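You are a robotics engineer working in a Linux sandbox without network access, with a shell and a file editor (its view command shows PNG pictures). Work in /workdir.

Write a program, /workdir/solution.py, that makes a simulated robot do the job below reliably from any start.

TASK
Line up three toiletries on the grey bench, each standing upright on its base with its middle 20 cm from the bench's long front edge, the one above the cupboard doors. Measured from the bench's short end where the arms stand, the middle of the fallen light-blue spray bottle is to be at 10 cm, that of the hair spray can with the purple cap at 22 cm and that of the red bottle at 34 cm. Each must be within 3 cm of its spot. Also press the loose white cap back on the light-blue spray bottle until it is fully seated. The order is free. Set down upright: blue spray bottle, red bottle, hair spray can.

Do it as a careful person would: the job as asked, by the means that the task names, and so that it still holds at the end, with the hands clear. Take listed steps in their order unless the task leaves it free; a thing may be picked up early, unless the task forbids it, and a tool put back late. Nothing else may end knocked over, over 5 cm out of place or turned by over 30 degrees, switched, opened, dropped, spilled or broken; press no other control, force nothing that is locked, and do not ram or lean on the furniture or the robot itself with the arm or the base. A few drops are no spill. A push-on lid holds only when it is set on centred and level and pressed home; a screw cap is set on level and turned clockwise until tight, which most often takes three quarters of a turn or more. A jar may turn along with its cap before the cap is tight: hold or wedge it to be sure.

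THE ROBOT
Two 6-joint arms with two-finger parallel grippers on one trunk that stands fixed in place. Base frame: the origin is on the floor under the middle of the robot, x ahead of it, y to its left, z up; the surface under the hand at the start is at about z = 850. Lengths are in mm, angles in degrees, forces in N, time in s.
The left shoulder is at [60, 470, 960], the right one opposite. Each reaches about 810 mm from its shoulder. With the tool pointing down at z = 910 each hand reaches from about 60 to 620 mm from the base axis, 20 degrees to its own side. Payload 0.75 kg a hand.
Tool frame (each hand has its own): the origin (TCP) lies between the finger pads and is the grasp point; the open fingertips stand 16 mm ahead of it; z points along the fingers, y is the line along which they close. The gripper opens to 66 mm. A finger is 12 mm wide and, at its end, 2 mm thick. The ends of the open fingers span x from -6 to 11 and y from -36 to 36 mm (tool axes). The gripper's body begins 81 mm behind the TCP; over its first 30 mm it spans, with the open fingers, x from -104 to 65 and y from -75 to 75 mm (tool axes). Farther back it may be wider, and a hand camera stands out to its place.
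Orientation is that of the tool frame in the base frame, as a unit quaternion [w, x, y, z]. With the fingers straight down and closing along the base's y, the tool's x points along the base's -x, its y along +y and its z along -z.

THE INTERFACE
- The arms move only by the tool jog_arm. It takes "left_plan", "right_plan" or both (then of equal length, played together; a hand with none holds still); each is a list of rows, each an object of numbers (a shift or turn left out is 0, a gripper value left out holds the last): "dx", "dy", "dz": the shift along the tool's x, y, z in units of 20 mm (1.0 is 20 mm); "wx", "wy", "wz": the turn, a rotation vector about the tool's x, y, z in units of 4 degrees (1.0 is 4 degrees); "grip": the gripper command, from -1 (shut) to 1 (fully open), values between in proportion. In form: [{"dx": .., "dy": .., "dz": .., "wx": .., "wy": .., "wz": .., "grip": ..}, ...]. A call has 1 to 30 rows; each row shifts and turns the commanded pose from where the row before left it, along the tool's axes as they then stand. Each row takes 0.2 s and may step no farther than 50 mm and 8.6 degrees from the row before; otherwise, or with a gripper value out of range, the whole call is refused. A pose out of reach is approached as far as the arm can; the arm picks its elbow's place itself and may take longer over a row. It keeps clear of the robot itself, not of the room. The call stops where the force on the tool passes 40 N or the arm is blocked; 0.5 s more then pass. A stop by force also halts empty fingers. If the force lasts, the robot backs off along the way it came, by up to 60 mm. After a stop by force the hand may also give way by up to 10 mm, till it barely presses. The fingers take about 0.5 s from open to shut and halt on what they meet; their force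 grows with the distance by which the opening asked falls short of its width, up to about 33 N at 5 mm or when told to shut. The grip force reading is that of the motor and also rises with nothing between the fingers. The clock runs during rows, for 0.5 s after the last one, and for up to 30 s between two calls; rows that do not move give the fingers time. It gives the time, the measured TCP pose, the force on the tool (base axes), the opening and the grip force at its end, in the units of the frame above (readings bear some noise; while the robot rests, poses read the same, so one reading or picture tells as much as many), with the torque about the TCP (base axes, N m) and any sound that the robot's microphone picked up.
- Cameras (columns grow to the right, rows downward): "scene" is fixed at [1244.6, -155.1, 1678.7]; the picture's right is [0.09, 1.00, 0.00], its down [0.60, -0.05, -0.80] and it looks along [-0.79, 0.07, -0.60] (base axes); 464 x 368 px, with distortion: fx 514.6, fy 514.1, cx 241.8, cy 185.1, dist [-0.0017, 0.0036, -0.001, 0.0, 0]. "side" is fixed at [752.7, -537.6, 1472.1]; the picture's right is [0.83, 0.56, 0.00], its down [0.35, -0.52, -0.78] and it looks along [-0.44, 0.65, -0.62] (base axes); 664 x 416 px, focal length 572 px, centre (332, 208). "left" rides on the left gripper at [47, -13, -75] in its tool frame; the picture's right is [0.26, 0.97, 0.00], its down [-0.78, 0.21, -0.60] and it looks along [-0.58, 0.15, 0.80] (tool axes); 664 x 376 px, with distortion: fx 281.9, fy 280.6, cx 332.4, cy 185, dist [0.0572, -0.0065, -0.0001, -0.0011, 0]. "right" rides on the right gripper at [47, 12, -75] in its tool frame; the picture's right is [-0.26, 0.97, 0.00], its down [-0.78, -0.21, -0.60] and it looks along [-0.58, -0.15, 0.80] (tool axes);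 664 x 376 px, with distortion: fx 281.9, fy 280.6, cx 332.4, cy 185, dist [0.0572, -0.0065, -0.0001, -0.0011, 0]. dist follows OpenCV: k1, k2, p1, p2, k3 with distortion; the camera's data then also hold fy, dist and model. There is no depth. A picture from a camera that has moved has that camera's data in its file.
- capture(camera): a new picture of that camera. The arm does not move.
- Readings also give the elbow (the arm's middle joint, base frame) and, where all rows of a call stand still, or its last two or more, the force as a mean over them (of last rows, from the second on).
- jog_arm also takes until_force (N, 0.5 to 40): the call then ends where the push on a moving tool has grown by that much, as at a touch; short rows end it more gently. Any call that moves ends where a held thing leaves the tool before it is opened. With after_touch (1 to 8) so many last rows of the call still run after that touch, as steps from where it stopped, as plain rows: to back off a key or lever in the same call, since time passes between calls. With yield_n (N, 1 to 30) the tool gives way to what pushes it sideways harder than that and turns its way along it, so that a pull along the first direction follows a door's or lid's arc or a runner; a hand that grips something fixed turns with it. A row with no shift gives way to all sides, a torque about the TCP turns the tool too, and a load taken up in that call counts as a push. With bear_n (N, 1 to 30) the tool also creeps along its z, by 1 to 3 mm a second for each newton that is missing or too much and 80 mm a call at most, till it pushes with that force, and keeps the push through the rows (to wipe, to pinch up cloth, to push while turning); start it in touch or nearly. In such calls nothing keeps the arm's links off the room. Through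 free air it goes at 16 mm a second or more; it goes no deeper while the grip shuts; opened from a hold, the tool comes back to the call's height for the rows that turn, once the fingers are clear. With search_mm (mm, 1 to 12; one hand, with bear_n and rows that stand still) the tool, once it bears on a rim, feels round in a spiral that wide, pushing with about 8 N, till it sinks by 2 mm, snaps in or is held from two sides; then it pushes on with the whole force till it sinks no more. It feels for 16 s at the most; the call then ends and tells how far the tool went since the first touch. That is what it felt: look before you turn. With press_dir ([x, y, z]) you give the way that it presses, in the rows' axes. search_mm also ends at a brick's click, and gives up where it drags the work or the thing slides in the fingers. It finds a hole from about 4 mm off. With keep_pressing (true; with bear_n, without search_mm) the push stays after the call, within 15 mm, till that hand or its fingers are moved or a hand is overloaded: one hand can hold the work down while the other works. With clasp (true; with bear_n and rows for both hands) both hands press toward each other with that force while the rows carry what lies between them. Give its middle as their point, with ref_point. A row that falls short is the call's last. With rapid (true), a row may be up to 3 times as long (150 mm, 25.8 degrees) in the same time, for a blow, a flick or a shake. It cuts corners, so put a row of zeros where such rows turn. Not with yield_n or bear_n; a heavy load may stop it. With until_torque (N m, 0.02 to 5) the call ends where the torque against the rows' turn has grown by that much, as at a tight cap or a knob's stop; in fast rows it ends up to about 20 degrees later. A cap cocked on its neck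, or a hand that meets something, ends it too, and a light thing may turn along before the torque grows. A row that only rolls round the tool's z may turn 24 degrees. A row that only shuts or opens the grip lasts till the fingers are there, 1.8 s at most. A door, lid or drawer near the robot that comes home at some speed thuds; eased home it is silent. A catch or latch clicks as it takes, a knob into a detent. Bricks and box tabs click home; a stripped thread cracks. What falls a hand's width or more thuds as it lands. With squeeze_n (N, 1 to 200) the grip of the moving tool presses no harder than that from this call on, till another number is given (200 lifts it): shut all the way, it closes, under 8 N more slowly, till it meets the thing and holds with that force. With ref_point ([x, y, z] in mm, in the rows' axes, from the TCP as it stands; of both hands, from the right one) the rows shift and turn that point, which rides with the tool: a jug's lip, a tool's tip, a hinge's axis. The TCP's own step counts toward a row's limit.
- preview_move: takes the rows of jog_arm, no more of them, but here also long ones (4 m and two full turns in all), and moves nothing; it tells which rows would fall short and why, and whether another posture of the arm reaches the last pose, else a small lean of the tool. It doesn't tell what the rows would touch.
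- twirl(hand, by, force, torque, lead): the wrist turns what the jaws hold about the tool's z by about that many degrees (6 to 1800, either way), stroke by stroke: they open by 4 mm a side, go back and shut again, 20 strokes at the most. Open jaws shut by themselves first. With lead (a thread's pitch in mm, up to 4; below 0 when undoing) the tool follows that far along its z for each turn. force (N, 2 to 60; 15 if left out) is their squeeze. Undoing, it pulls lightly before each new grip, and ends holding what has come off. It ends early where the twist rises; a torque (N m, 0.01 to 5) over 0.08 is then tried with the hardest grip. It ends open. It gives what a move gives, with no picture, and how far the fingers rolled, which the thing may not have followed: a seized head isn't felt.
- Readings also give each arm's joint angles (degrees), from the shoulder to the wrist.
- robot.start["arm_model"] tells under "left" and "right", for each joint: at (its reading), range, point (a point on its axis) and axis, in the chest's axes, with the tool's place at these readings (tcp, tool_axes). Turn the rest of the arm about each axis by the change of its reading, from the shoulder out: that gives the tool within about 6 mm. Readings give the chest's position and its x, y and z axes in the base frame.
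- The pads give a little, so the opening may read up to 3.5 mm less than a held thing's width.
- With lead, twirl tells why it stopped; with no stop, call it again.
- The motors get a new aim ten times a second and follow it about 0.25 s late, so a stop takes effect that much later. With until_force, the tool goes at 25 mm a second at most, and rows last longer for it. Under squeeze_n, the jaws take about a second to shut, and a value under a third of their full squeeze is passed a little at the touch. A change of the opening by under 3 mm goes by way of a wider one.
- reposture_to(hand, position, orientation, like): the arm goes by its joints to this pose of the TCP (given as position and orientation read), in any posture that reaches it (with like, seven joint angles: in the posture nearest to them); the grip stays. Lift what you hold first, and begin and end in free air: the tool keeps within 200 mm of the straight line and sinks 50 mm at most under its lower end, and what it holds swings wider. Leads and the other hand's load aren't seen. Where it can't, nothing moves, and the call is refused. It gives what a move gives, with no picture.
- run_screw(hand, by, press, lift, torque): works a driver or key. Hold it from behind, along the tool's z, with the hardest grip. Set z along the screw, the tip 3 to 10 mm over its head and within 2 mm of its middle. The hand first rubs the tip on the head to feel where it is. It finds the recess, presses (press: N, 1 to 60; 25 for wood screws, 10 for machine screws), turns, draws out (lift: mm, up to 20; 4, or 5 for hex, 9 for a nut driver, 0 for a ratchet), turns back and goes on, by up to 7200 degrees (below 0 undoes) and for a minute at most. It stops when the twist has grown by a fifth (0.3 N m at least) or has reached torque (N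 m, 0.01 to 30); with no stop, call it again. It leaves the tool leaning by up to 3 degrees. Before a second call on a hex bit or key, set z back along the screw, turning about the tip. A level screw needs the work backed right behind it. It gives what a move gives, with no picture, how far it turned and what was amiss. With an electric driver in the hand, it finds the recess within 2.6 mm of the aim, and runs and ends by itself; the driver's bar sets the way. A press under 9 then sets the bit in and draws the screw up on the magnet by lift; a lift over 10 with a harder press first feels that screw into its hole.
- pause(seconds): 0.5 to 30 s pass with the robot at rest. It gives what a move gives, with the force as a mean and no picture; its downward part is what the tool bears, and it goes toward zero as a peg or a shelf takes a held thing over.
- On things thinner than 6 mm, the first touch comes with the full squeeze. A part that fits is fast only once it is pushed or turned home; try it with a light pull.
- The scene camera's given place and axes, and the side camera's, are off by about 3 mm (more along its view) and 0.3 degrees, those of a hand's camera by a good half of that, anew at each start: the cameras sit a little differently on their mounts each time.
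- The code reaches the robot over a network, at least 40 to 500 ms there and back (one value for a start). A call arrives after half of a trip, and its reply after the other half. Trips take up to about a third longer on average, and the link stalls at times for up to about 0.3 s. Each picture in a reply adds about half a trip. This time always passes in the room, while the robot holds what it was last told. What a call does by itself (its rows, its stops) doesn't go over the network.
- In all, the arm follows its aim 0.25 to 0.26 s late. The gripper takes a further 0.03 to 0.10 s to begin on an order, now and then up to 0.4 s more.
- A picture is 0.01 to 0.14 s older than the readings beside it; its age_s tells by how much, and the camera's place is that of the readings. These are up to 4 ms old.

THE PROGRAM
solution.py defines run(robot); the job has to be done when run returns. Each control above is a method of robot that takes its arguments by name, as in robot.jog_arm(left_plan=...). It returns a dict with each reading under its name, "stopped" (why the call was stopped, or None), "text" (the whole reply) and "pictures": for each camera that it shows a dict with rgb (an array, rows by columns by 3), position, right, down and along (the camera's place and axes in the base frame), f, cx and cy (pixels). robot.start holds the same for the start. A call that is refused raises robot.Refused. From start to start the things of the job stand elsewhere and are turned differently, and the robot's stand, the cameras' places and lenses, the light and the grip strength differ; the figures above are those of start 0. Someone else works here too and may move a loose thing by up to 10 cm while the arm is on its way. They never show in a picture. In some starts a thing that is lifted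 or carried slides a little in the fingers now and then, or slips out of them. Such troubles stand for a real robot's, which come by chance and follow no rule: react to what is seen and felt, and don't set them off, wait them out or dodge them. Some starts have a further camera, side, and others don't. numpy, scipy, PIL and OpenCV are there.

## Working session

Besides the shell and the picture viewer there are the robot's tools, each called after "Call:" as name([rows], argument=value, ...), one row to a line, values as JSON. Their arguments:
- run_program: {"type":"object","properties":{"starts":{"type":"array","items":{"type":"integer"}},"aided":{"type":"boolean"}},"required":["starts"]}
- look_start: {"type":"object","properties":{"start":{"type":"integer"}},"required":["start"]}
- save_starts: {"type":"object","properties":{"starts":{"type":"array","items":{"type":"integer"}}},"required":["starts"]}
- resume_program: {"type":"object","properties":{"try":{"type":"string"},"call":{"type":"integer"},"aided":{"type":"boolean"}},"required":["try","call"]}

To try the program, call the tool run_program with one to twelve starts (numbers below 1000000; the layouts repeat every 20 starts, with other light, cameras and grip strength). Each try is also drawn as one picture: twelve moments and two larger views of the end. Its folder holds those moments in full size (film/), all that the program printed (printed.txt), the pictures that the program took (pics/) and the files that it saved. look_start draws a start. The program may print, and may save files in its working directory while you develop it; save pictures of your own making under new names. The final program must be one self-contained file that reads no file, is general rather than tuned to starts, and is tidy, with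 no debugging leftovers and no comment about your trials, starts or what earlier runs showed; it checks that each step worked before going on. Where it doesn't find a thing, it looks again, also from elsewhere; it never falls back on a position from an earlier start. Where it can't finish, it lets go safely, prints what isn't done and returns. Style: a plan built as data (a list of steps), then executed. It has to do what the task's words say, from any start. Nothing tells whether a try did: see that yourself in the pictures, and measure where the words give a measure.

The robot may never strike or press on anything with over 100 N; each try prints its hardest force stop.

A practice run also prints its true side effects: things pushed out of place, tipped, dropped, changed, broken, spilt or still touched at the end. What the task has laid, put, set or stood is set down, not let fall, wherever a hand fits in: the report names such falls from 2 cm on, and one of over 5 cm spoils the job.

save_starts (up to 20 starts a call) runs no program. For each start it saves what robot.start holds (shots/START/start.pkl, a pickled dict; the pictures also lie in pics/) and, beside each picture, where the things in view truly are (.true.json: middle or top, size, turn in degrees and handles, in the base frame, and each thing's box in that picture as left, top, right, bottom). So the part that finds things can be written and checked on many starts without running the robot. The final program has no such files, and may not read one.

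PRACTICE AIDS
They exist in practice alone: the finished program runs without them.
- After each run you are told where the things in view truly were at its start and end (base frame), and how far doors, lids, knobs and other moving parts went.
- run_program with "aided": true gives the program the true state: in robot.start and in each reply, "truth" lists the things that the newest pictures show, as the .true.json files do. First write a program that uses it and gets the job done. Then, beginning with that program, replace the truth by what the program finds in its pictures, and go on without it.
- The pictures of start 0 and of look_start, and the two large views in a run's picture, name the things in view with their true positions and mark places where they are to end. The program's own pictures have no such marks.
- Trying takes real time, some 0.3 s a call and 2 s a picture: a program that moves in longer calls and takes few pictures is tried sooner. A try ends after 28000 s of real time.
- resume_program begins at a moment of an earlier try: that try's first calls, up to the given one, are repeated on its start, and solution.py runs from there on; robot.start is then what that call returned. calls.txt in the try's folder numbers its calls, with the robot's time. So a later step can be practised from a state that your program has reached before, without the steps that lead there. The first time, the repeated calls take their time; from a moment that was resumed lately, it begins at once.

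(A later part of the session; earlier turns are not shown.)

```bash
cd /workdir && cat dev/p4_plan.py dev/p5_arm.py
```

```text
# ---------------------------------------------------------------- choosing grasps and places

SPOTS = {"spray": (100.0, 200.0), "can": (220.0, 200.0), "red": (340.0, 200.0)}
CLOSE_ENOUGH = 17.0
BACK_OFF = 60.0
LIFT = 30.0
CAP_HOVER = 52.0
UNDONE_COST = 200.0
DETOUR_COST = 7.0

Hold = namedtuple("Hold", "pitch height cost spins")
Transfer = namedtuple("Transfer", "cost hand grasp posture end_posture target")
Step = namedtuple("Step", "action thing spot yaw")

ALL_ROUND = dict.fromkeys(range(0, 360, 15), 0.0)
ACROSS_THIN = {side + turn: abs(turn) / 5.0 for side in (0, 180) for turn in (-15, 0, 15)}
ACROSS_WIDE = {90: 0.0, 270: 0.0}
HOLDS = {
    "spray": [Hold(pitch, height, abs(height - 90) / 30 + pitch / 80, ALL_ROUND)
              for pitch in (0, 10, 25, 45) for height in (82, 94, 108)],
    "can": [Hold(pitch, height, abs(pitch - 35) / 40, ALL_ROUND) for pitch in (5, 20, 35, 50) for height in (86, 100)],
    "red": [Hold(pitch, height, abs(pitch - 35) / 40, ACROSS_THIN) for pitch in (10, 22, 35, 50) for height in (105, 125)]
           + [Hold(pitch, 153, 14.0, ACROSS_WIDE) for pitch in (0, 15, 30, 50)],
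    "cap": [Hold(pitch, 33, abs(pitch - 72) / 10, ALL_ROUND) for pitch in (36, 56, 64, 72, 80)],
}


def backed_off(tool, distance=BACK_OFF):
    return shifted(tool, -distance * tool[:3, 2])


def shortfall(value, enough, scale):
    return (np.maximum(enough - value, 0.0) / scale) ** 2


class Stances:
    """Many tool poses at one place, each with a cost for reach and for nearness to things."""

    def __init__(self, arms, bench, own, tools, rise):
        """tools: (hand, tool pose, cost, label). The hand has to back off from each and to rise by rise."""
        self.hands, self.tools, self.labels, self.postures, costs, points = [], [], [], [], [], []
        for hand, tool, cost, label in tools:
            arm = arms[hand]
            around = [backed_off(tool), shifted(tool, rise * UP)]
            spare = min(arm.spare_reach(pose) for pose in [tool] + around)
            if spare < 8.0:
                continue
            for q in arm.postures(tool, 6.0):
                near = [arm.nearest_posture(pose, q, 5.0) for pose in around]
                if any(other is None or np.abs(other - q).max() > 40 for other in near):
                    continue
                links, fingers = arm.points(q, FULL_OPENING)
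                swept = np.vstack([links, fingers, *arm.points(near[0], FULL_OPENING)])
                room = min(bench.distance(swept).min(), links[:, 2].min() - BENCH_Z + 8.0,
                           min(thing.distance(links).min() for thing in own) + 15.0)
                if room < 12.0:
                    continue
                joint_room = min(np.minimum(p - arm.limits[:, 0], arm.limits[:, 1] - p).min() for p in [q] + near)
                costs.append(cost + shortfall(room, 36.0, 9.0) + shortfall(spare, 45.0, 12.0)
                             + shortfall(joint_room, 20.0, 8.0) + shortfall(abs(q[4]), 25.0, 9.0)
                             + shortfall(-abs(q[3]), -100.0, 30.0))
                for column, value in zip((self.hands, self.tools, self.labels, self.postures, points),
                                         (hand, tool, label, q, swept.astype(np.float32))):
                    column.append(value)
        self.base_costs, self.points, self.rooms = np.array(costs), np.array(points), {}

    def costs(self, obstacles):
        room = np.full(len(self.base_costs), 1e3)
        for thing in obstacles if len(room) else ():
            key = thing.pose.tobytes()
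            if key not in self.rooms:
                self.rooms[key] = thing.distance(self.points.reshape(-1, 3)).reshape(len(room), -1).min(axis=1)
            room = np.minimum(room, self.rooms[key])
        return np.where(room < 9.0, np.inf, self.base_costs + shortfall(room, 36.0, 7.0))


class Planner:
    """Finds the order of the moves, and for each the hand and the grasp."""

    def __init__(self, arms, bench):
        self.arms, self.bench, self.stances = arms, bench, {}

    def goal(self, key):
        return self.bench.spot(*SPOTS[key])

    def in_place(self, key, thing, tolerance=CLOSE_ENOUGH):
        return key in SPOTS and thing.upright and np.linalg.norm((thing.middle - self.goal(key))[:2]) < tolerance

    def grasps(self, key, thing):
        """Tool poses on the thing, from above if it lies, with the fingertips clear of the bench."""
        for index, hold in enumerate(HOLDS[key]):
            spins = hold.spins
            if not thing.upright:
                above = heading(-thing.pose[2, :2])
                spins = {above + lean: abs(lean) / 8.0 for lean in (-14, -7, 0, 7, 14)} if thing.shape.round else spins
            for spin, cost in spins.items():
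                tool = thing.pose @ make_pose(aim(spin, hold.pitch), (0.0, 0.0, hold.height))
                tips = apply(tool, [(x, y, 16.0) for x in (-6, 7) for y in (-35, 35)])
                lack = BENCH_Z + 5.0 - tips[:, 2].min()
                if lack > 0:
                    if lack > -9.0 * tool[2, 2]:
                        continue
                    tool = backed_off(tool, lack / -tool[2, 2])
                for hand in self.arms:
                    yield hand, tool, hold.cost + cost, (index, spin)

    def picks(self, key, thing):
        name = key, thing.pose.tobytes()
        if name not in self.stances:
            self.stances[name] = Stances(self.arms, self.bench, [thing], self.grasps(key, thing), LIFT)
        return self.stances[name]

    def places(self, key, thing, spot, under):
        name = key, "to", spot.tobytes()
        if name not in self.stances:
            tools = [(hand, make_pose(aim(yaw, hold.pitch), spot + hold.height * UP), 0.0, (index, yaw))
                     for hand in self.arms for index, hold in enumerate(HOLDS[key]) for yaw in ALL_ROUND
                     if not under or hold.pitch > 50]
            own = [thing.copy_at(make_pose(np.eye(3), spot)), *under]
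            self.stances[name] = Stances(self.arms, self.bench, own, tools, CAP_HOVER if under else LIFT)
        return self.stances[name]

    def transfer(self, things, key, spot, yaw=None):
        """The best way to take a thing and stand it at the spot (the cap on the bottle, with no spot)."""
        thing, others = things[key], [other for name, other in things.items() if name != key]
        under = [] if spot is not None else [things["spray"]]
        spot = under[0].at(CAP_SEAT) if under else spot
        beside = [other for other in others if other not in under]
        column = spot + np.linspace(10.0, thing.shape.height, 8)[:, None] * UP
        if any(other.distance(column).min() < thing.shape.radius + 12.0 for other in beside):
            return None
        picks, places = self.picks(key, thing), self.places(key, thing, spot, under)
        if not picks.labels or not places.labels:
            return None
        first, second = np.array(picks.labels), np.array(places.labels)
        yaws = second[:, 1] - first[:, 1:]
        fitting = (first[:, :1] == second[:, 0]) & (np.array(picks.hands)[:, None] == np.array(places.hands))
        if yaw is not None:
            fitting &= np.abs(wrap(2 * (yaws - yaw))) < 16
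        swing = np.abs(np.array(picks.postures)[:, None] - np.array(places.postures))[..., [3, 5]].max(axis=-1)
        costs = np.where(fitting, picks.costs(others)[:, None] + places.costs(beside) + (swing / 90.0) ** 2, np.inf)
        i, j = np.unravel_index(np.argmin(costs), costs.shape)
        if not np.isfinite(costs[i, j]):
            return None
        return Transfer(costs[i, j], picks.hands[i], inverse(thing.pose) @ picks.tools[i], picks.postures[i],
                        places.postures[j], make_pose(about_z(yaws[i, j]), spot))

    def resting_spots(self, things, key):
        """Free places, well inside the bench's edges, where a thing may stand for a while."""
        others = [other for name, other in things.items() if name != key]
        here = things[key].middle
        grid = np.array([self.bench.spot(end, front) for end in range(60, 420, 20) for front in range(60, 380, 20)])
        room = np.min([other.distance(grid + 20 * UP) for other in others] + [self.bench.distance(grid)], axis=0)
        taken = np.min([np.linalg.norm(grid - self.goal(name), axis=1) for name in SPOTS if name != key], axis=0)
        reach = np.linalg.norm(grid - self.arms["right"].shoulder, axis=1)
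        costs = (shortfall(room, 110.0, 25.0) + shortfall(taken, 110.0, 25.0) + shortfall(-reach, -660.0, 30.0)
                 + np.linalg.norm(grid - here, axis=1) / 150.0)
        spots = []
        for index in np.argsort(costs):
            if len(spots) < 4 and room[index] > 50 and all(np.linalg.norm(grid[index] - spot) > 70 for spot in spots):
                spots.append(grid[index])
        return spots

    def cheapest(self, things, detours, known):
        """The cost and the moves (key, spot, yaw) of the best way on, with at most so many of the detours."""
        state = tuple((key, thing.pose[:3, 3].round().tobytes(), round(heading(thing.pose[:3, 0]) % 180) * (not thing.shape.round))
                      for key, thing in things.items()) + (bool(detours),)
        if state in known:
            return known[state]
        undone = [key for key, thing in things.items() if not self.in_place(key, thing)]
        moves = [((key, self.goal(key), None), False) for key in undone if key != "cap"]
        if "cap" in undone and "spray" not in undone:
            moves.append((("cap", None, None), False))
        best = UNDONE_COST * len(undone), []
        for move, detour in moves + [(move, True) for move in detours if undone and move[0] in things]:
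            key, spot, yaw = move
            transfer = self.transfer(things, *move)
            if transfer is None or transfer.cost + detour * DETOUR_COST >= best[0]:
                continue
            after = dict(things)
            if spot is None:
                del after["cap"]
            else:
                after[key] = things[key].copy_at(make_pose(about_z(yaw or 0.0), spot))
            cost, rest = self.cheapest(after, [] if detour else detours, known)
            cost += transfer.cost + detour * DETOUR_COST
            if cost < best[0]:
                best = cost, [move] + rest
        known[state] = best
        return best

    def plan(self, things):
        """The steps that are left to do, as far as a way is found."""
        self.stances.clear()
        known = {}
        cost, moves = self.cheapest(things, [], known)
        if cost > 3 * DETOUR_COST:
            detours = [(key, spot, yaw) for key, thing in things.items() for spot in self.resting_spots(things, key)
                       for yaw in ([None] if thing.shape.round else range(0, 180, 30))]
            cost, moves = self.cheapest(things, detours, known)
        steps = []
        for key, spot, yaw in moves:
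            actions = ("pick", "press_on", "check_cap") if spot is None else ("pick", "set_down", "check_stands")
            steps += [Step(action, key, spot, yaw) for action in actions]
        return steps


# ---------------------------------------------------------------- moving an arm

class Setback(Exception):
    """A step didn't work or the bench has changed: look again and make a new plan."""


def way_points(kin, start, goal, load):
    """Postures that a path may pass through; with a load, many keep it just above the bench."""
    chance = np.random.default_rng(0)
    nodes = [start, goal]
    for share in np.linspace(0.0, 1.0, 7):
        q = start + share * (goal - start)
        tool = kin.tool(q)
        inward = unit((kin.shoulder - tool[:3, 3]) * (1, 1, 0))
        level = BENCH_Z + LIFT + 5 - apply(tool, load)[:, 2].min() if len(load) else 0.0
        shifts = [rise * UP + pull * inward for rise, pull in ((level, 0), (60, 30), (130, 40), (220, 80))]
        shifts += [np.append(chance.normal(0.0, 60.0, 2), rise) for rise in (level, level, level, level, 80.0, 160.0)]
        if share in (0.0, 1.0):
            shifts += [rise * UP - back * tool[:3, 2] for rise in (0, 50, 120) for back in (50, 110)] + [50 * UP]
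        nodes += [kin.nearest_posture(shifted(tool, shift), q) for shift in shifts]
        nodes.append(np.clip(q + (0, -30, 0, 0, 0, 0), *kin.limits.T))
    return np.array([q for q in nodes if q is not None])


def find_path(nodes, judge):
    """The cheapest way from the first posture to the second; judge(postures) gives clearances and tolls."""
    rooms, tolls = judge(nodes)
    least = min(16.0, rooms[:2].min() - 2.0)
    nodes, tolls = nodes[rooms > least], tolls[rooms > least]
    lengths = np.linalg.norm((nodes[:, None] - nodes) * (9, 8, 6, 2, 3.5, 2), axis=-1)
    costs, tried = lengths * (1 + np.minimum(tolls[:, None], tolls)) + 40.0, np.zeros(lengths.shape, bool)
    for attempt in range(1000):
        total, before = dijkstra(np.where(np.isfinite(costs), costs, 0.0), indices=0, return_predecessors=True)
        if not np.isfinite(total[1]):
            break
        route = [1]
        while route[0]:
            route.insert(0, before[route[0]])
        fresh = [(i, j) for i, j in zip(route, route[1:]) if not tried[i, j]]
        if not fresh:
            return nodes[route]
        for i, j in fresh:
            rooms, tolls = judge(np.linspace(nodes[i], nodes[j], 2 + int(lengths[i, j] / 20)))
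            cost = lengths[i, j] * (1 + tolls.mean()) + 40.0
            costs[i, j] = costs[j, i] = cost if rooms.min() > least else np.inf
            tried[i, j] = tried[j, i] = True
        costs[~tried] *= 1.01
    return None


class Arm:
    """One arm: its readings, the pose it was told to take, and how far its readings are off."""

    FINE = np.array([0.06, 0.12, 0.15, 0.25, 0.25, 0.4])

    def __init__(self, robot, hand):
        self.robot, self.hand = robot, hand
        self.kin = Kinematics(robot.start["arm_model"][hand], robot.start["chest position"])
        self.held, self.in_hand = None, None
        self.error, self.sighted_at = np.zeros(6), None
        self.take_readings(robot.start)
        self.command = self.reading.copy()

    def take_readings(self, reply):
        w, x, y, z = reply[self.hand + "_orientation"]
        self.reading = make_pose(Rotation.from_quat([x, y, z, w]).as_matrix(), reply[self.hand + "_position"])
        self.posture = np.array(reply[self.hand + "_joint angles"])[Kinematics.MOVING]
        self.opening = reply[self.hand + "_opening"]
        if self.held:
            self.held.pose = self.tool @ self.in_hand

    @property
    def tool(self):
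        """Where the hand truly is, as far as the pictures have shown."""
        return displaced(self.reading, self.error)

    def sighted(self, tool):
        self.error, self.sighted_at = difference(tool, self.reading), self.reading.copy()

    @property
    def doubt(self):
        """How far off the hand may be; this grows with the way since it was last sighted."""
        distance, angle = (1e3, 0.0) if self.sighted_at is None else gap(self.reading, self.sighted_at)
        return np.array([3.0] * 3 + [7.0] * 3) * min(1.0, 0.1 + distance / 250 + angle / 50)

    def distance(self, points):
        """About how far the points keep from this arm."""
        _, fore, tool = self.kin.frames(self.posture)
        joints = [self.kin.shoulder, fore[:3, 3], apply(tool, (0, 0, -200)), apply(tool, (0, 0, -100)), tool[:3, 3]]
        gaps = []
        for a, b, radius in zip(joints, joints[1:], (75.0, 45.0, 100.0, 60.0)):
            share = np.clip((points - a) @ (b - a) / np.sum((b - a) ** 2), 0.0, 1.0)
            gaps.append(np.linalg.norm(points - a - share[:, None] * (b - a), axis=1) - radius)
        return np.min(gaps, axis=0)

    def joints_for(self, pose, near):
        """The joints for a pose as it would be read; just out of reach, the hand leans toward the shoulder."""
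        lack = 4.0 - self.kin.spare_reach(pose)
        if lack > 0:
            back = -self.kin.TOOL * pose[:3, 2]
            inward = unit(self.kin.shoulder - pose[:3, 3] - back)
            pose = turned(pose, turn_between(unit(back), unit(back + min(1.5 * lack, 25.0) * inward)), pose[:3, 3])
            pose = shifted(pose, max(3.0 - self.kin.spare_reach(pose), 0.0) * inward)
        q = self.kin.nearest_posture(pose, near, 0.0)
        if q is None:
            raise Setback(f"the {self.hand} arm can't reach its aim")
        return q

    def friction(self, q, way):
        """How far the command has to lead each joint for it to move that way (0: to rest easily)."""
        tool = self.kin.tool(q)
        lever = np.linalg.norm((apply(tool, (0, 0, -110)) - self.kin.shoulder)[:2]) / 550
        backward = np.array([-0.22, -0.4 - 1.4 * lever, -0.65, -0.25, -0.25, -0.25])
        forward = np.array([0.15, 0.3, 0.05, 0.2, 0.35, 0.2])
        return (forward + backward) / 2 + way * (forward - backward) / 2

    def jog(self, rows, **options):
        reply = self.robot.jog_arm(**{self.hand + "_plan": rows}, **options)
        self.take_readings(reply)
        if reply["stopped"]:
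            self.command = self.reading.copy()
        return reply

    def follow(self, postures):
        """Lead the commanded pose through the postures. Tells whether it got to the end."""
        rows = []
        for q in postures:
            for pose in straight_line(self.command, self.kin.tool(q), 45.0, 8.0):
                step = inverse(self.command) @ pose
                values = np.r_[step[:3, 3] / 20, rotation_vector(step[:3, :3]) / 4]
                rows.append(dict(zip(("dx", "dy", "dz", "wx", "wy", "wz"), map(float, values))))
                self.command = pose
        for first in range(0, len(rows), 30):
            stopped = self.jog(rows[first:first + 30])["stopped"]
            self.check_grip()
            if stopped and self.kin.spare_reach(self.reading) > 60:
                raise Setback(f"the {self.hand} arm was stopped")
            if stopped:
                return False
        return True

    def slide(self, tool, within=1.5, step=8.0, tries=4):
        """Go straight to a pose nearby, pushing each joint through its friction till the readings agree."""
        wanted = displaced(tool, -self.error)
        for _ in range(tries):
            miss = difference(wanted, self.reading)
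            if np.linalg.norm(miss * (1.2, 1.2, 1.2, 1.0, 1.0, 0.5)) < within:
                return
            line = [self.joints_for(self.reading, self.posture)]
            for pose in straight_line(self.reading, wanted, step, step / 3):
                line.append(self.joints_for(pose, line[-1]))
            if np.abs(np.diff(line, axis=0)).max() > 60:
                raise Setback(f"the {self.hand} wrist is at a limit")
            lead, postures = self.joints_for(self.command, line[0]) - line[0], []
            for before, q in zip(line, line[1:]):
                way = np.sign(q - before) * (np.abs(line[-1] - line[0]) > min(within, 2.0) * self.FINE)
                edge = self.friction(q, way)
                resting = np.clip(lead, self.friction(q, -0.6), self.friction(q, 0.6))
                lead = np.where(way == 0, resting, edge + way * np.clip(way * (lead - edge), 0.0, 1.0))
                postures.append(q + lead)
            self.follow(postures + postures[-1:])

    def travel(self, tool, obstacles, like=None, step=30.0):
        """Go to a pose by way of the joints, clear of the obstacles (each has a distance method)."""
        load = apply(self.in_hand, self.held.shape.hull) if self.held else np.empty((0, 3))

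        def judge(postures):
            points = np.array([np.vstack([*self.kin.points(q, self.opening), apply(self.kin.tool(q), load)])
                               for q in postures]) + self.error[3:]
            flat = points.reshape(-1, 3)
            gaps = [flat[:, 2] - BENCH_Z + 16.0] + [obstacle.distance(flat) for obstacle in obstacles]
            rooms = np.min(gaps, axis=0).reshape(len(points), -1).min(axis=1)
            drop = points[:, -len(load):, 2].min(axis=1) - BENCH_Z if len(load) else 0.0
            stretch = shortfall(np.asarray(postures)[:, 2], 45.0, 12.0)
            return rooms, shortfall(rooms, 45.0, 9.0) + stretch + 2.0 * ramp(drop, 40.0, 80.0)

        goal = self.joints_for(displaced(tool, -self.error), self.posture if like is None else like)
        for _ in range(4):
            route = find_path(way_points(self.kin, self.posture, goal, load), judge)
            if route is None:
                raise Setback(f"no free way for the {self.hand} arm")
            postures = []
            for a, b in zip(route, route[1:]):
                probes = [self.kin.tool(q) for q in np.linspace(a, b, 9)]
                distance, angle = np.max([gap(p, q) for p, q in zip(probes, probes[1:])], axis=0) * 8
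                count = math.ceil(max(distance, 5 * angle, 4 * np.abs(b - a).max(), 1.0) / step)
                way = np.clip(b - a, -1.0, 1.0)
                postures += [q + self.friction(q, way) for q in [*np.linspace(a, b, count + 1)[1:], b]]
            if self.follow(postures):
                if np.abs(self.posture - goal).max() > 45 and abs(goal[4]) > 15:
                    self.take_posture(self.kin.tool(goal), goal)
                if np.all(np.array(gap(self.reading, self.kin.tool(goal))) < (25.0, 10.0)):
                    return
                self.take_posture(self.reading, self.posture)
        raise Setback(f"the {self.hand} arm doesn't get to its aim")

    def take_posture(self, pose, q):
        """Command a pose outright, with the joints near q."""
        x, y, z, w = Rotation.from_matrix(pose[:3, :3]).as_quat().tolist()
        try:
            reply = self.robot.reposture_to(hand=self.hand, position=pose[:3, 3].tolist(), orientation=[w, x, y, z],
                                            like=np.insert(q, 2, 0.0).tolist())
        except self.robot.Refused:
            self.command = self.reading.copy()
            return
        self.take_readings(reply)
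        self.command = self.reading.copy() if reply["stopped"] else pose.copy()

    def press(self, force, rows):
        """Go down until the hand bears on something with this force."""
        reply = self.jog([{"dx": 0.0}] * rows, bear_n=force, press_dir=(-self.tool[2, :3]).tolist())
        self.command = self.reading.copy()
        return reply

    def open_to(self, opening, rows=1):
        self.jog([{"grip": float(np.clip(2 * opening / FULL_OPENING - 1, -1, 1))}] * rows)

    def check_grip(self):
        if self.held and self.opening < 2 * self.held.shape.thin - 12:
            thing, self.held = self.held, None
            raise Setback(f"the {thing.name} isn't in the fingers")
```

```bash
cd /workdir && cat dev/p6_job.py dev/hooks.py
```

```text
# ---------------------------------------------------------------- the job

LOOKOUTS = [{"right": ((250, -290, 1120), 42, 62), "left": ((250, 250, 1120), -48, 62)},
            {"right": ((420, -330, 1130), 75, 62), "left": ((430, 230, 1130), -80, 62)},
            {"right": ((220, -170, 1130), 10, 68), "left": ((230, 130, 1130), -25, 68)}]
EASY_POSTURE = np.array([0.0, 0.0, 90.0, 0.0, 60.0, 0.0])
FOUND = 0.5


def clamped(in_hand, thing):
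    """How a thing sits once the fingers have shut on it: midway between them, its axis along the pads."""
    axis = in_hand[:3, 2]
    pivot = in_hand[:3, 3] - (in_hand[:3, 3] @ axis) * axis
    return shifted(turned(in_hand, turn_between(axis, unit(axis * (1, 0, 1))), pivot), (0.0, -pivot[1], 0.0))


class Job:
    """Keeps what is known about the bench, and carries out the steps of a plan."""

    def __init__(self, robot):
        self.robot = robot
        self.arms = {hand: Arm(robot, hand) for hand in ("right", "left")}
        self.fixed = [camera for camera in ("scene", "side") if camera in robot.start["pictures"]]
        self.camera_poses, self.parked = {}, {}
        self.things, self.bench, self.planner = the_things(), None, None
        self.arm, self.transfer, self.picked_from = None, None, None

    # looking

    def view(self, camera):
        picture = self.robot.capture(camera=camera)["pictures"][camera]
        parts = [part for arm in self.arms.values() for part in arm.kin.parts(arm.posture, arm.opening)]
        arm = self.arms.get(camera)
        view = View(picture, parts, arm and arm.reading)
        if arm:
            view.expected, view.doubt = arm.tool @ inverse(arm.reading) @ view.given, arm.doubt
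        elif camera in self.camera_poses:
            view.expected, view.doubt = self.camera_poses[camera], view.doubt / 10
        view.pose, view.camera = view.expected.copy(), camera
        return view

    def keep_cameras(self, views):
        for view in views:
            if view.camera in self.arms:
                self.arms[view.camera].sighted(view.tool)
            else:
                self.camera_poses[view.camera] = view.pose.copy()

    def others(self, thing):
        return [other for other in self.things.values() if other is not thing and other.pose is not None]

    def glance(self):
        """Update the things that the fixed cameras show, so that the arms can keep clear of them."""
        views = [self.view(camera) for camera in self.fixed]
        for thing in self.things.values():
            pose, quality = search(views, thing, [other for other in self.others(thing) if other.resting])
            if quality > FOUND:
                thing.pose, thing.resting = pose, True

    def survey(self):
        """Find all the things and the bench, from one lookout after another if need be."""
        for lookout in LOOKOUTS:
            for arm in self.arms.values():
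                self.park(arm, lookout)
            missing = self.find_things([self.view(camera) for camera in self.fixed],
                                       [self.view(hand) for hand in self.arms])
            if not missing:
                return
        raise Setback("can't find the " + " and the ".join(missing))

    def find_things(self, fixed, moving):
        found = []
        for views in (fixed, fixed + moving):
            for thing in self.things.values():
                others = [other for other in found if other is not thing]
                if thing in found and overall_support(views, thing, others) > FOUND + 0.1:
                    continue
                pose, quality = search(views, thing, others)
                found = others + [thing] * (quality > FOUND)
                if quality > FOUND:
                    thing.pose, thing.resting = pose, True
            if views is fixed and found:
                fit(fixed, found)
                for view in moving:
                    follow_in_hand_view(view, [thing.copy_at(thing.pose.copy()) for thing in found])
            if found:
                fit(fixed + moving, found)
        missing = [thing.name for thing in self.things.values() if thing not in found]
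        if len(found) >= 3:
            self.keep_cameras(fixed + moving)
            self.bench = self.bench or find_bench(fixed + moving, found)
        if self.bench is None:
            return missing + ["bench's edges"]
        self.bench.find_clutter(fixed + moving, found)
        self.planner = Planner({hand: arm.kin for hand, arm in self.arms.items()}, self.bench)
        return missing

    def check_undisturbed(self):
        views = [self.view(camera) for camera in self.fixed]
        for thing in self.things.values():
            others = self.others(thing)
            here = overall_support(views, thing, others)
            if thing.resting and here < FOUND + 0.1:
                pose, quality = search(views, thing, others)
                if quality > max(FOUND, here + 0.1) and np.linalg.norm(thing.copy_at(pose).middle - thing.middle) > 10:
                    thing.pose = pose
                    raise Setback(f"the {thing.name} has been moved")

    def sight(self, arm, thing, view=None):
        """Find out with the hand's camera where the hand truly is. Tells whether the thing showed."""
        view = view or self.view(arm.hand)
        trial = thing.copy_at(thing.pose.copy())
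        others = [other.copy_at(other.pose.copy()) for other in self.others(thing) if other.resting]
        in_front = [arm.held] * bool(arm.held)
        follow_in_hand_view(view, [trial] + others, in_front)
        share, length = support(view, trial, others + in_front)
        if share < 0.4 or length < 60:
            return False
        thing.pose = trial.pose
        arm.sighted(view.tool)
        return True

    def sight_held(self, arm, view=None):
        """Find out how the thing sits in the fingers."""
        view = view or self.view(arm.hand)
        trial = arm.held.copy_at(arm.held.pose.copy())
        if follow_held([view], trial, [], np.array([5.0, 5.0, 8.0, 5.0, 5.0, 5.0]), 8.0) > 0.4:
            arm.in_hand, arm.held.pose = inverse(arm.tool) @ trial.pose, trial.pose

    def locate_held(self, arm):
        """Find out with the other cameras where the held thing, and so the hand, truly is."""
        thing = arm.held
        views = [self.view(camera) for camera in self.fixed + [hand for hand in self.arms if hand != arm.hand]]
        trial = thing.copy_at(thing.pose.copy())
        if follow_held(views, trial, self.others(thing), arm.doubt + (1, 1, 6, 2, 2, 2), 14.0) > FOUND:
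            grip = -arm.in_hand[:3, 3] @ arm.in_hand[:3, 2]
            tool = turned(arm.tool, turn_between(thing.axis, trial.axis), thing.at(grip))
            arm.sighted(shifted(tool, trial.at(grip) - thing.at(grip)))
            arm.in_hand, thing.pose = inverse(arm.tool) @ trial.pose, trial.pose

    # moving

    def obstacles(self, arm):
        things = [thing for thing in self.things.values() if thing.pose is not None and thing is not arm.held]
        return things + [other for other in self.arms.values() if other is not arm] + [self.bench] * bool(self.bench)

    def park(self, arm, lookout):
        if self.parked.get(arm.hand) is not lookout:
            position, yaw, pitch = lookout[arm.hand]
            self.parked[arm.hand] = None
            arm.travel(make_pose(aim(yaw, pitch), position), self.obstacles(arm), like=EASY_POSTURE, step=40.0)
            self.parked[arm.hand] = lookout

    def holding_upright(self, arm, base):
        """The tool pose, near the planned one, that holds the thing upright with its base at this point."""
        pose = self.transfer.target @ self.transfer.grasp @ arm.in_hand
        return make_pose(turn_between(pose[:3, 2], UP) @ pose[:3, :3], base) @ inverse(arm.in_hand)

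    def let_go(self, arm):
        thing, arm.held = arm.held, None
        thing.resting = True
        arm.open_to(arm.opening + 6, rows=3)
        arm.open_to(FULL_OPENING)
        arm.take_posture(arm.reading, arm.posture)
        arm.slide(backed_off(arm.tool), within=15.0, step=12.0)

    # steps

    def pick(self, step):
        thing = self.things[step.thing]
        self.transfer = self.planner.transfer(self.things, step.thing, step.spot, step.yaw)
        if self.transfer is None:
            raise Setback(f"no grasp on the {thing.name}")
        arm = self.arm = self.arms[self.transfer.hand]
        grasp = self.transfer.grasp
        self.parked[arm.hand] = None
        arm.travel(backed_off(thing.pose @ grasp, BACK_OFF + 8), self.obstacles(arm), like=self.transfer.posture)
        self.check_undisturbed()
        for distance, within in ((BACK_OFF - 14, 3.0), (0.0, 2.0)):
            if not self.sight(arm, thing):
                raise Setback(f"the {thing.name} isn't where it was")
            arm.slide(backed_off(thing.pose @ grasp, distance), within)
        if self.sight(arm, thing):
            arm.slide(thing.pose @ grasp, within=3.0)
        arm.open_to(0.0, rows=2)
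        self.picked_from = thing.pose
        arm.held, arm.in_hand, thing.resting = thing, clamped(inverse(arm.tool) @ thing.pose, thing), False
        arm.check_grip()
        arm.slide(shifted(arm.tool, LIFT * UP), within=6.0)
        self.sight_held(arm)

    def set_down(self, step):
        arm, thing = self.arm, self.arm.held
        arm.travel(self.holding_upright(arm, step.spot + LIFT * UP), self.obstacles(arm),
                   like=self.transfer.end_posture, step=22.0)
        for _ in range(3):
            self.sight_held(arm)
            if step.thing != "cap":
                self.locate_held(arm)
            tilt = angle_between(thing.axis, UP)
            arm.slide(self.holding_upright(arm, step.spot + 14.0 * UP), within=2.5)
            if tilt < 3.0:
                break
        arm.press(3.0, rows=10)
        arm.check_grip()
        thing.pose = thing.standing(*thing.pose[:2, 3], heading(thing.pose[:3, 0]))
        self.let_go(arm)

    def check_stands(self, step):
        self.survey()
        thing = self.things[step.thing]
        if not thing.upright or np.linalg.norm((thing.middle - step.spot)[:2]) > CLOSE_ENOUGH:
            raise Setback(f"the {thing.name} doesn't stand where it should")

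    def sight_cap_and_bottle(self, arm):
        view, bottle = self.view(arm.hand), self.things["spray"]
        self.sight_held(arm, view)
        if not self.sight(arm, bottle, view):
            raise Setback(f"the {bottle.name} isn't where it was")
        arm.held.pose = arm.tool @ arm.in_hand

    def press_on(self, step):
        arm, cap, bottle = self.arm, self.arm.held, self.things["spray"]
        arm.travel(self.holding_upright(arm, bottle.at(CAP_SEAT + CAP_HOVER + 6)), self.obstacles(arm),
                   like=self.transfer.end_posture, step=22.0)
        self.check_undisturbed()
        for height, within in ((CAP_HOVER - 4, 2.0), (28.0, 1.2), (25.0, 1.2)):
            self.sight_cap_and_bottle(arm)
            arm.slide(self.holding_upright(arm, bottle.at(CAP_SEAT + height)), within, step=4.0)
        self.sight_cap_and_bottle(arm)
        for force in (4.0, 11.0, 20.0):
            if "snap" in str(arm.press(force, rows=10).get("heard")):
                break
        self.sight_cap_and_bottle(arm)
        self.let_go(arm)
        bottle.shape = CAPPED
        del self.things["cap"]

    def check_cap(self, step):
        self.survey()

    def recover(self):
        for arm in self.arms.values():
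            if not self.parked.get(arm.hand):
                if arm.held:
                    arm.press(3.0, rows=15)
                    self.let_go(arm)
                    continue
                arm.open_to(FULL_OPENING)
                arm.slide(backed_off(arm.tool, 40.0), within=15.0, step=12.0)
        self.glance()


def run(robot):
    job = Job(robot)
    job.glance()
    for _ in range(7):
        try:
            job.survey()
            plan = job.planner.plan(job.things)
            if not plan:
                break
            for step in plan:
                getattr(job, step.action)(step)
            break
        except Setback as setback:
            print("Setback:", setback)
            job.recover()


# ================================================================ DEV HOOKS
import re as _re, pickle as _pk, time as _tm, copy as _cp, traceback as _tb, sys as _sys
np.set_printoptions(precision=1, suppress=True, linewidth=200)
_TN={'spray':('face mist bottle','face mist spray button',81.0),'can':('hair spray can','lid',77.0),'red':('hair oil bottle','hair oil flip lid',81.5),'cap':('spray cap',None,24.5)}
class _Rec:
    def __init__(s,robot):
        s.r=robot;s.start=robot.start;s.Refused=robot.Refused;s.log=[];s.truth={};s.n=0;s.take(robot.start);s.snaps=[]
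    def take(s,r):
        T=r.get('truth') or []
        if isinstance(T,dict): T=T.get('things',[])
        for k,(a,b,h) in _TN.items():
            A=[t for t in T if t['name']==a]
            if not A: continue
            c=np.array(A[0]['centre'],float);B=[np.array(t['centre'],float) for t in T if t['name']==b and np.linalg.norm(np.array(t['centre'])-c)<110]
            s.truth[k]=dict(c=c,axis=unit(B[0]-c) if B else None,yaw=A[0]['yaw'],tilt=A[0]['tilt'],h=h,n=s.n)
    def __getattr__(s,name):
        def call(**kw):
            r=getattr(s.r,name)(**kw);s.n+=1
            if name=='capture': s.take(r)
            s.log.append((name,kw,r))
            if name!='capture':
                h='left' if 'left_plan' in kw or kw.get('hand')=='left' else 'right'
                extra=[l for l in r['text'].split('\n') if not l.startswith(('clock','left_','right_','chest','left joints','right joints','truth','stops so far'))]
                o={k:v for k,v in kw.items() if 'plan' not in k and k!='press_dir'}
                if name!='jog_arm': o={}
                if extra or o or "'grip': -1" in str(kw) or name!='jog_arm': _say('  call',s.n,name[:3],o,'pos',np.array(r[h+'_position']),'F',np.array(r[h+'_force']),'open',r[h+'_opening'],r[h+'_grip_force'],' / '.join(extra)[:300])
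            return r
        return call
_LOG=[]
def _say(*a): _LOG.append(_re.sub(r'(?<=\S)  +',' ',' '.join(str(x) for x in a)).replace('[ ','['))
def _err(job,keys=None):
    out=''
    for k,t in job.things.items():
        T=job.robot.truth.get(k)
        if t.pose is None or T is None or (keys and k not in keys): continue
        out+=' | %s %s'%(k,t.at(T['h'])-T['c'])
        if not (t.resting and t.upright): out+=' ax%s/%s t%s'%(np.degrees(t.axis).round(0),None if T['axis'] is None else np.degrees(T['axis']).round(0),T['tilt'])
        elif T['tilt']: out+=' TILT%s'%T['tilt']
        if k=='red': out+=' yaw%.0f'%((heading(t.pose[:3,0])-T['yaw']+90)%180-90)
    return out
def _wrap(name,brief=False):
    f=getattr(Job,name)
    def g(job,*a,**k):
        t0=_tm.process_time();n0=job.robot.n
        if not brief: _say('>',name,*[(x.thing,x.spot,x.yaw) for x in a if isinstance(x,Step)],'call',n0)
        else:
            st={h:{q:v for q,v in vars(m).items() if q not in('robot','kin','held')} for h,m in job.arms.items()}
            job.robot.snaps.append(_cp.deepcopy(dict(name=name,n=n0,arms=st,held={h:next((k for k,t in job.things.items() if t is m.held),None) for h,m in job.arms.items()},things={k:(t.pose,t.resting,t.shape is CAPPED) for k,t in job.things.items()},cams=job.camera_poses,args=[x.hand if isinstance(x,Arm) else next((k for k,t in job.things.items() if t is x),None) for x in a])))
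        ret=None
        try:
            ret=f(job,*a,**k);return ret
        finally:
            if brief:
                arm=next((x for x in a if isinstance(x,Arm)),None);th=next((x for x in a if isinstance(x,Thing)),None) or (arm and arm.held)
                keys=[k for k,t in job.things.items() if t is th]+(['spray'] if 'bottle' in name else [])
                _say(' ',name,n0,'' if ret is None or ret is True or ret==[] else 'RET %s'%ret,'' if 'undist' in name else _err(job,keys),'' if arm is None else 'err %s'%arm.error,'' if arm is None or arm.held is None else 'inhand %s ax %s'%(arm.in_hand[:3,3],np.degrees(arm.in_hand[:3,2])))
                if 'find' in name: _say('    errs',{h:m.error for h,m in job.arms.items()},'bench',job.bench and (job.bench.pose[:2,3],round(heading(job.bench.pose[:3,0]),1)))
            elif name=='pick' and job.transfer: _say('  transfer',job.transfer.hand,'cost %.1f'%job.transfer.cost,'pitch %.0f h %.0f'%(-np.degrees(np.arcsin(job.transfer.grasp[2,2])),job.transfer.grasp[2,3]))
    setattr(Job,name,g)
for _n in ('pick','set_down','press_on','check_cap','check_stands','recover'):
    if hasattr(Job,_n): _wrap(_n)
for _n in [n for n in vars(Job) if n.startswith(('sight','locate','find_things','check_undisturbed','measure','glance'))]: _wrap(_n,True)
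def _wrap_arm(name):
    f=getattr(Arm,name)
    def g(arm,tool,*a,**k):
        t0=_tm.process_time();n0=arm.robot.n
        try: return f(arm,tool,*a,**k)
        finally: _say('   ',name,n0+1,'+%d'%(arm.robot.n-n0),'miss',difference(arm.tool,tool),*(('%.1fs'%(_tm.process_time()-t0),'q',arm.posture.round(0)) if name=='travel' else ()))
    setattr(Arm,name,g)
_wrap_arm('travel');_wrap_arm('slide')
_run=run;_print=print
def print(*a): _say('PRINT',*a);_print(*a)
def run(robot):
    rec=_Rec(robot)
    try: _run(rec)
    except Exception:
        _say(_tb.format_exc());_print(_tb.format_exc()[-600:])
    open('log.txt','w').write('\n'.join(_LOG)+'\n')
    for name,kw,r in rec.log:
        for p in r.get('pictures',{}).values(): p['rgb']=cv2.imencode('.png',np.asarray(p['rgb']))[1]
    _pk.dump(dict(start=robot.start,log=rec.log,snaps=rec.snaps),open('rec.pkl','wb'))
```

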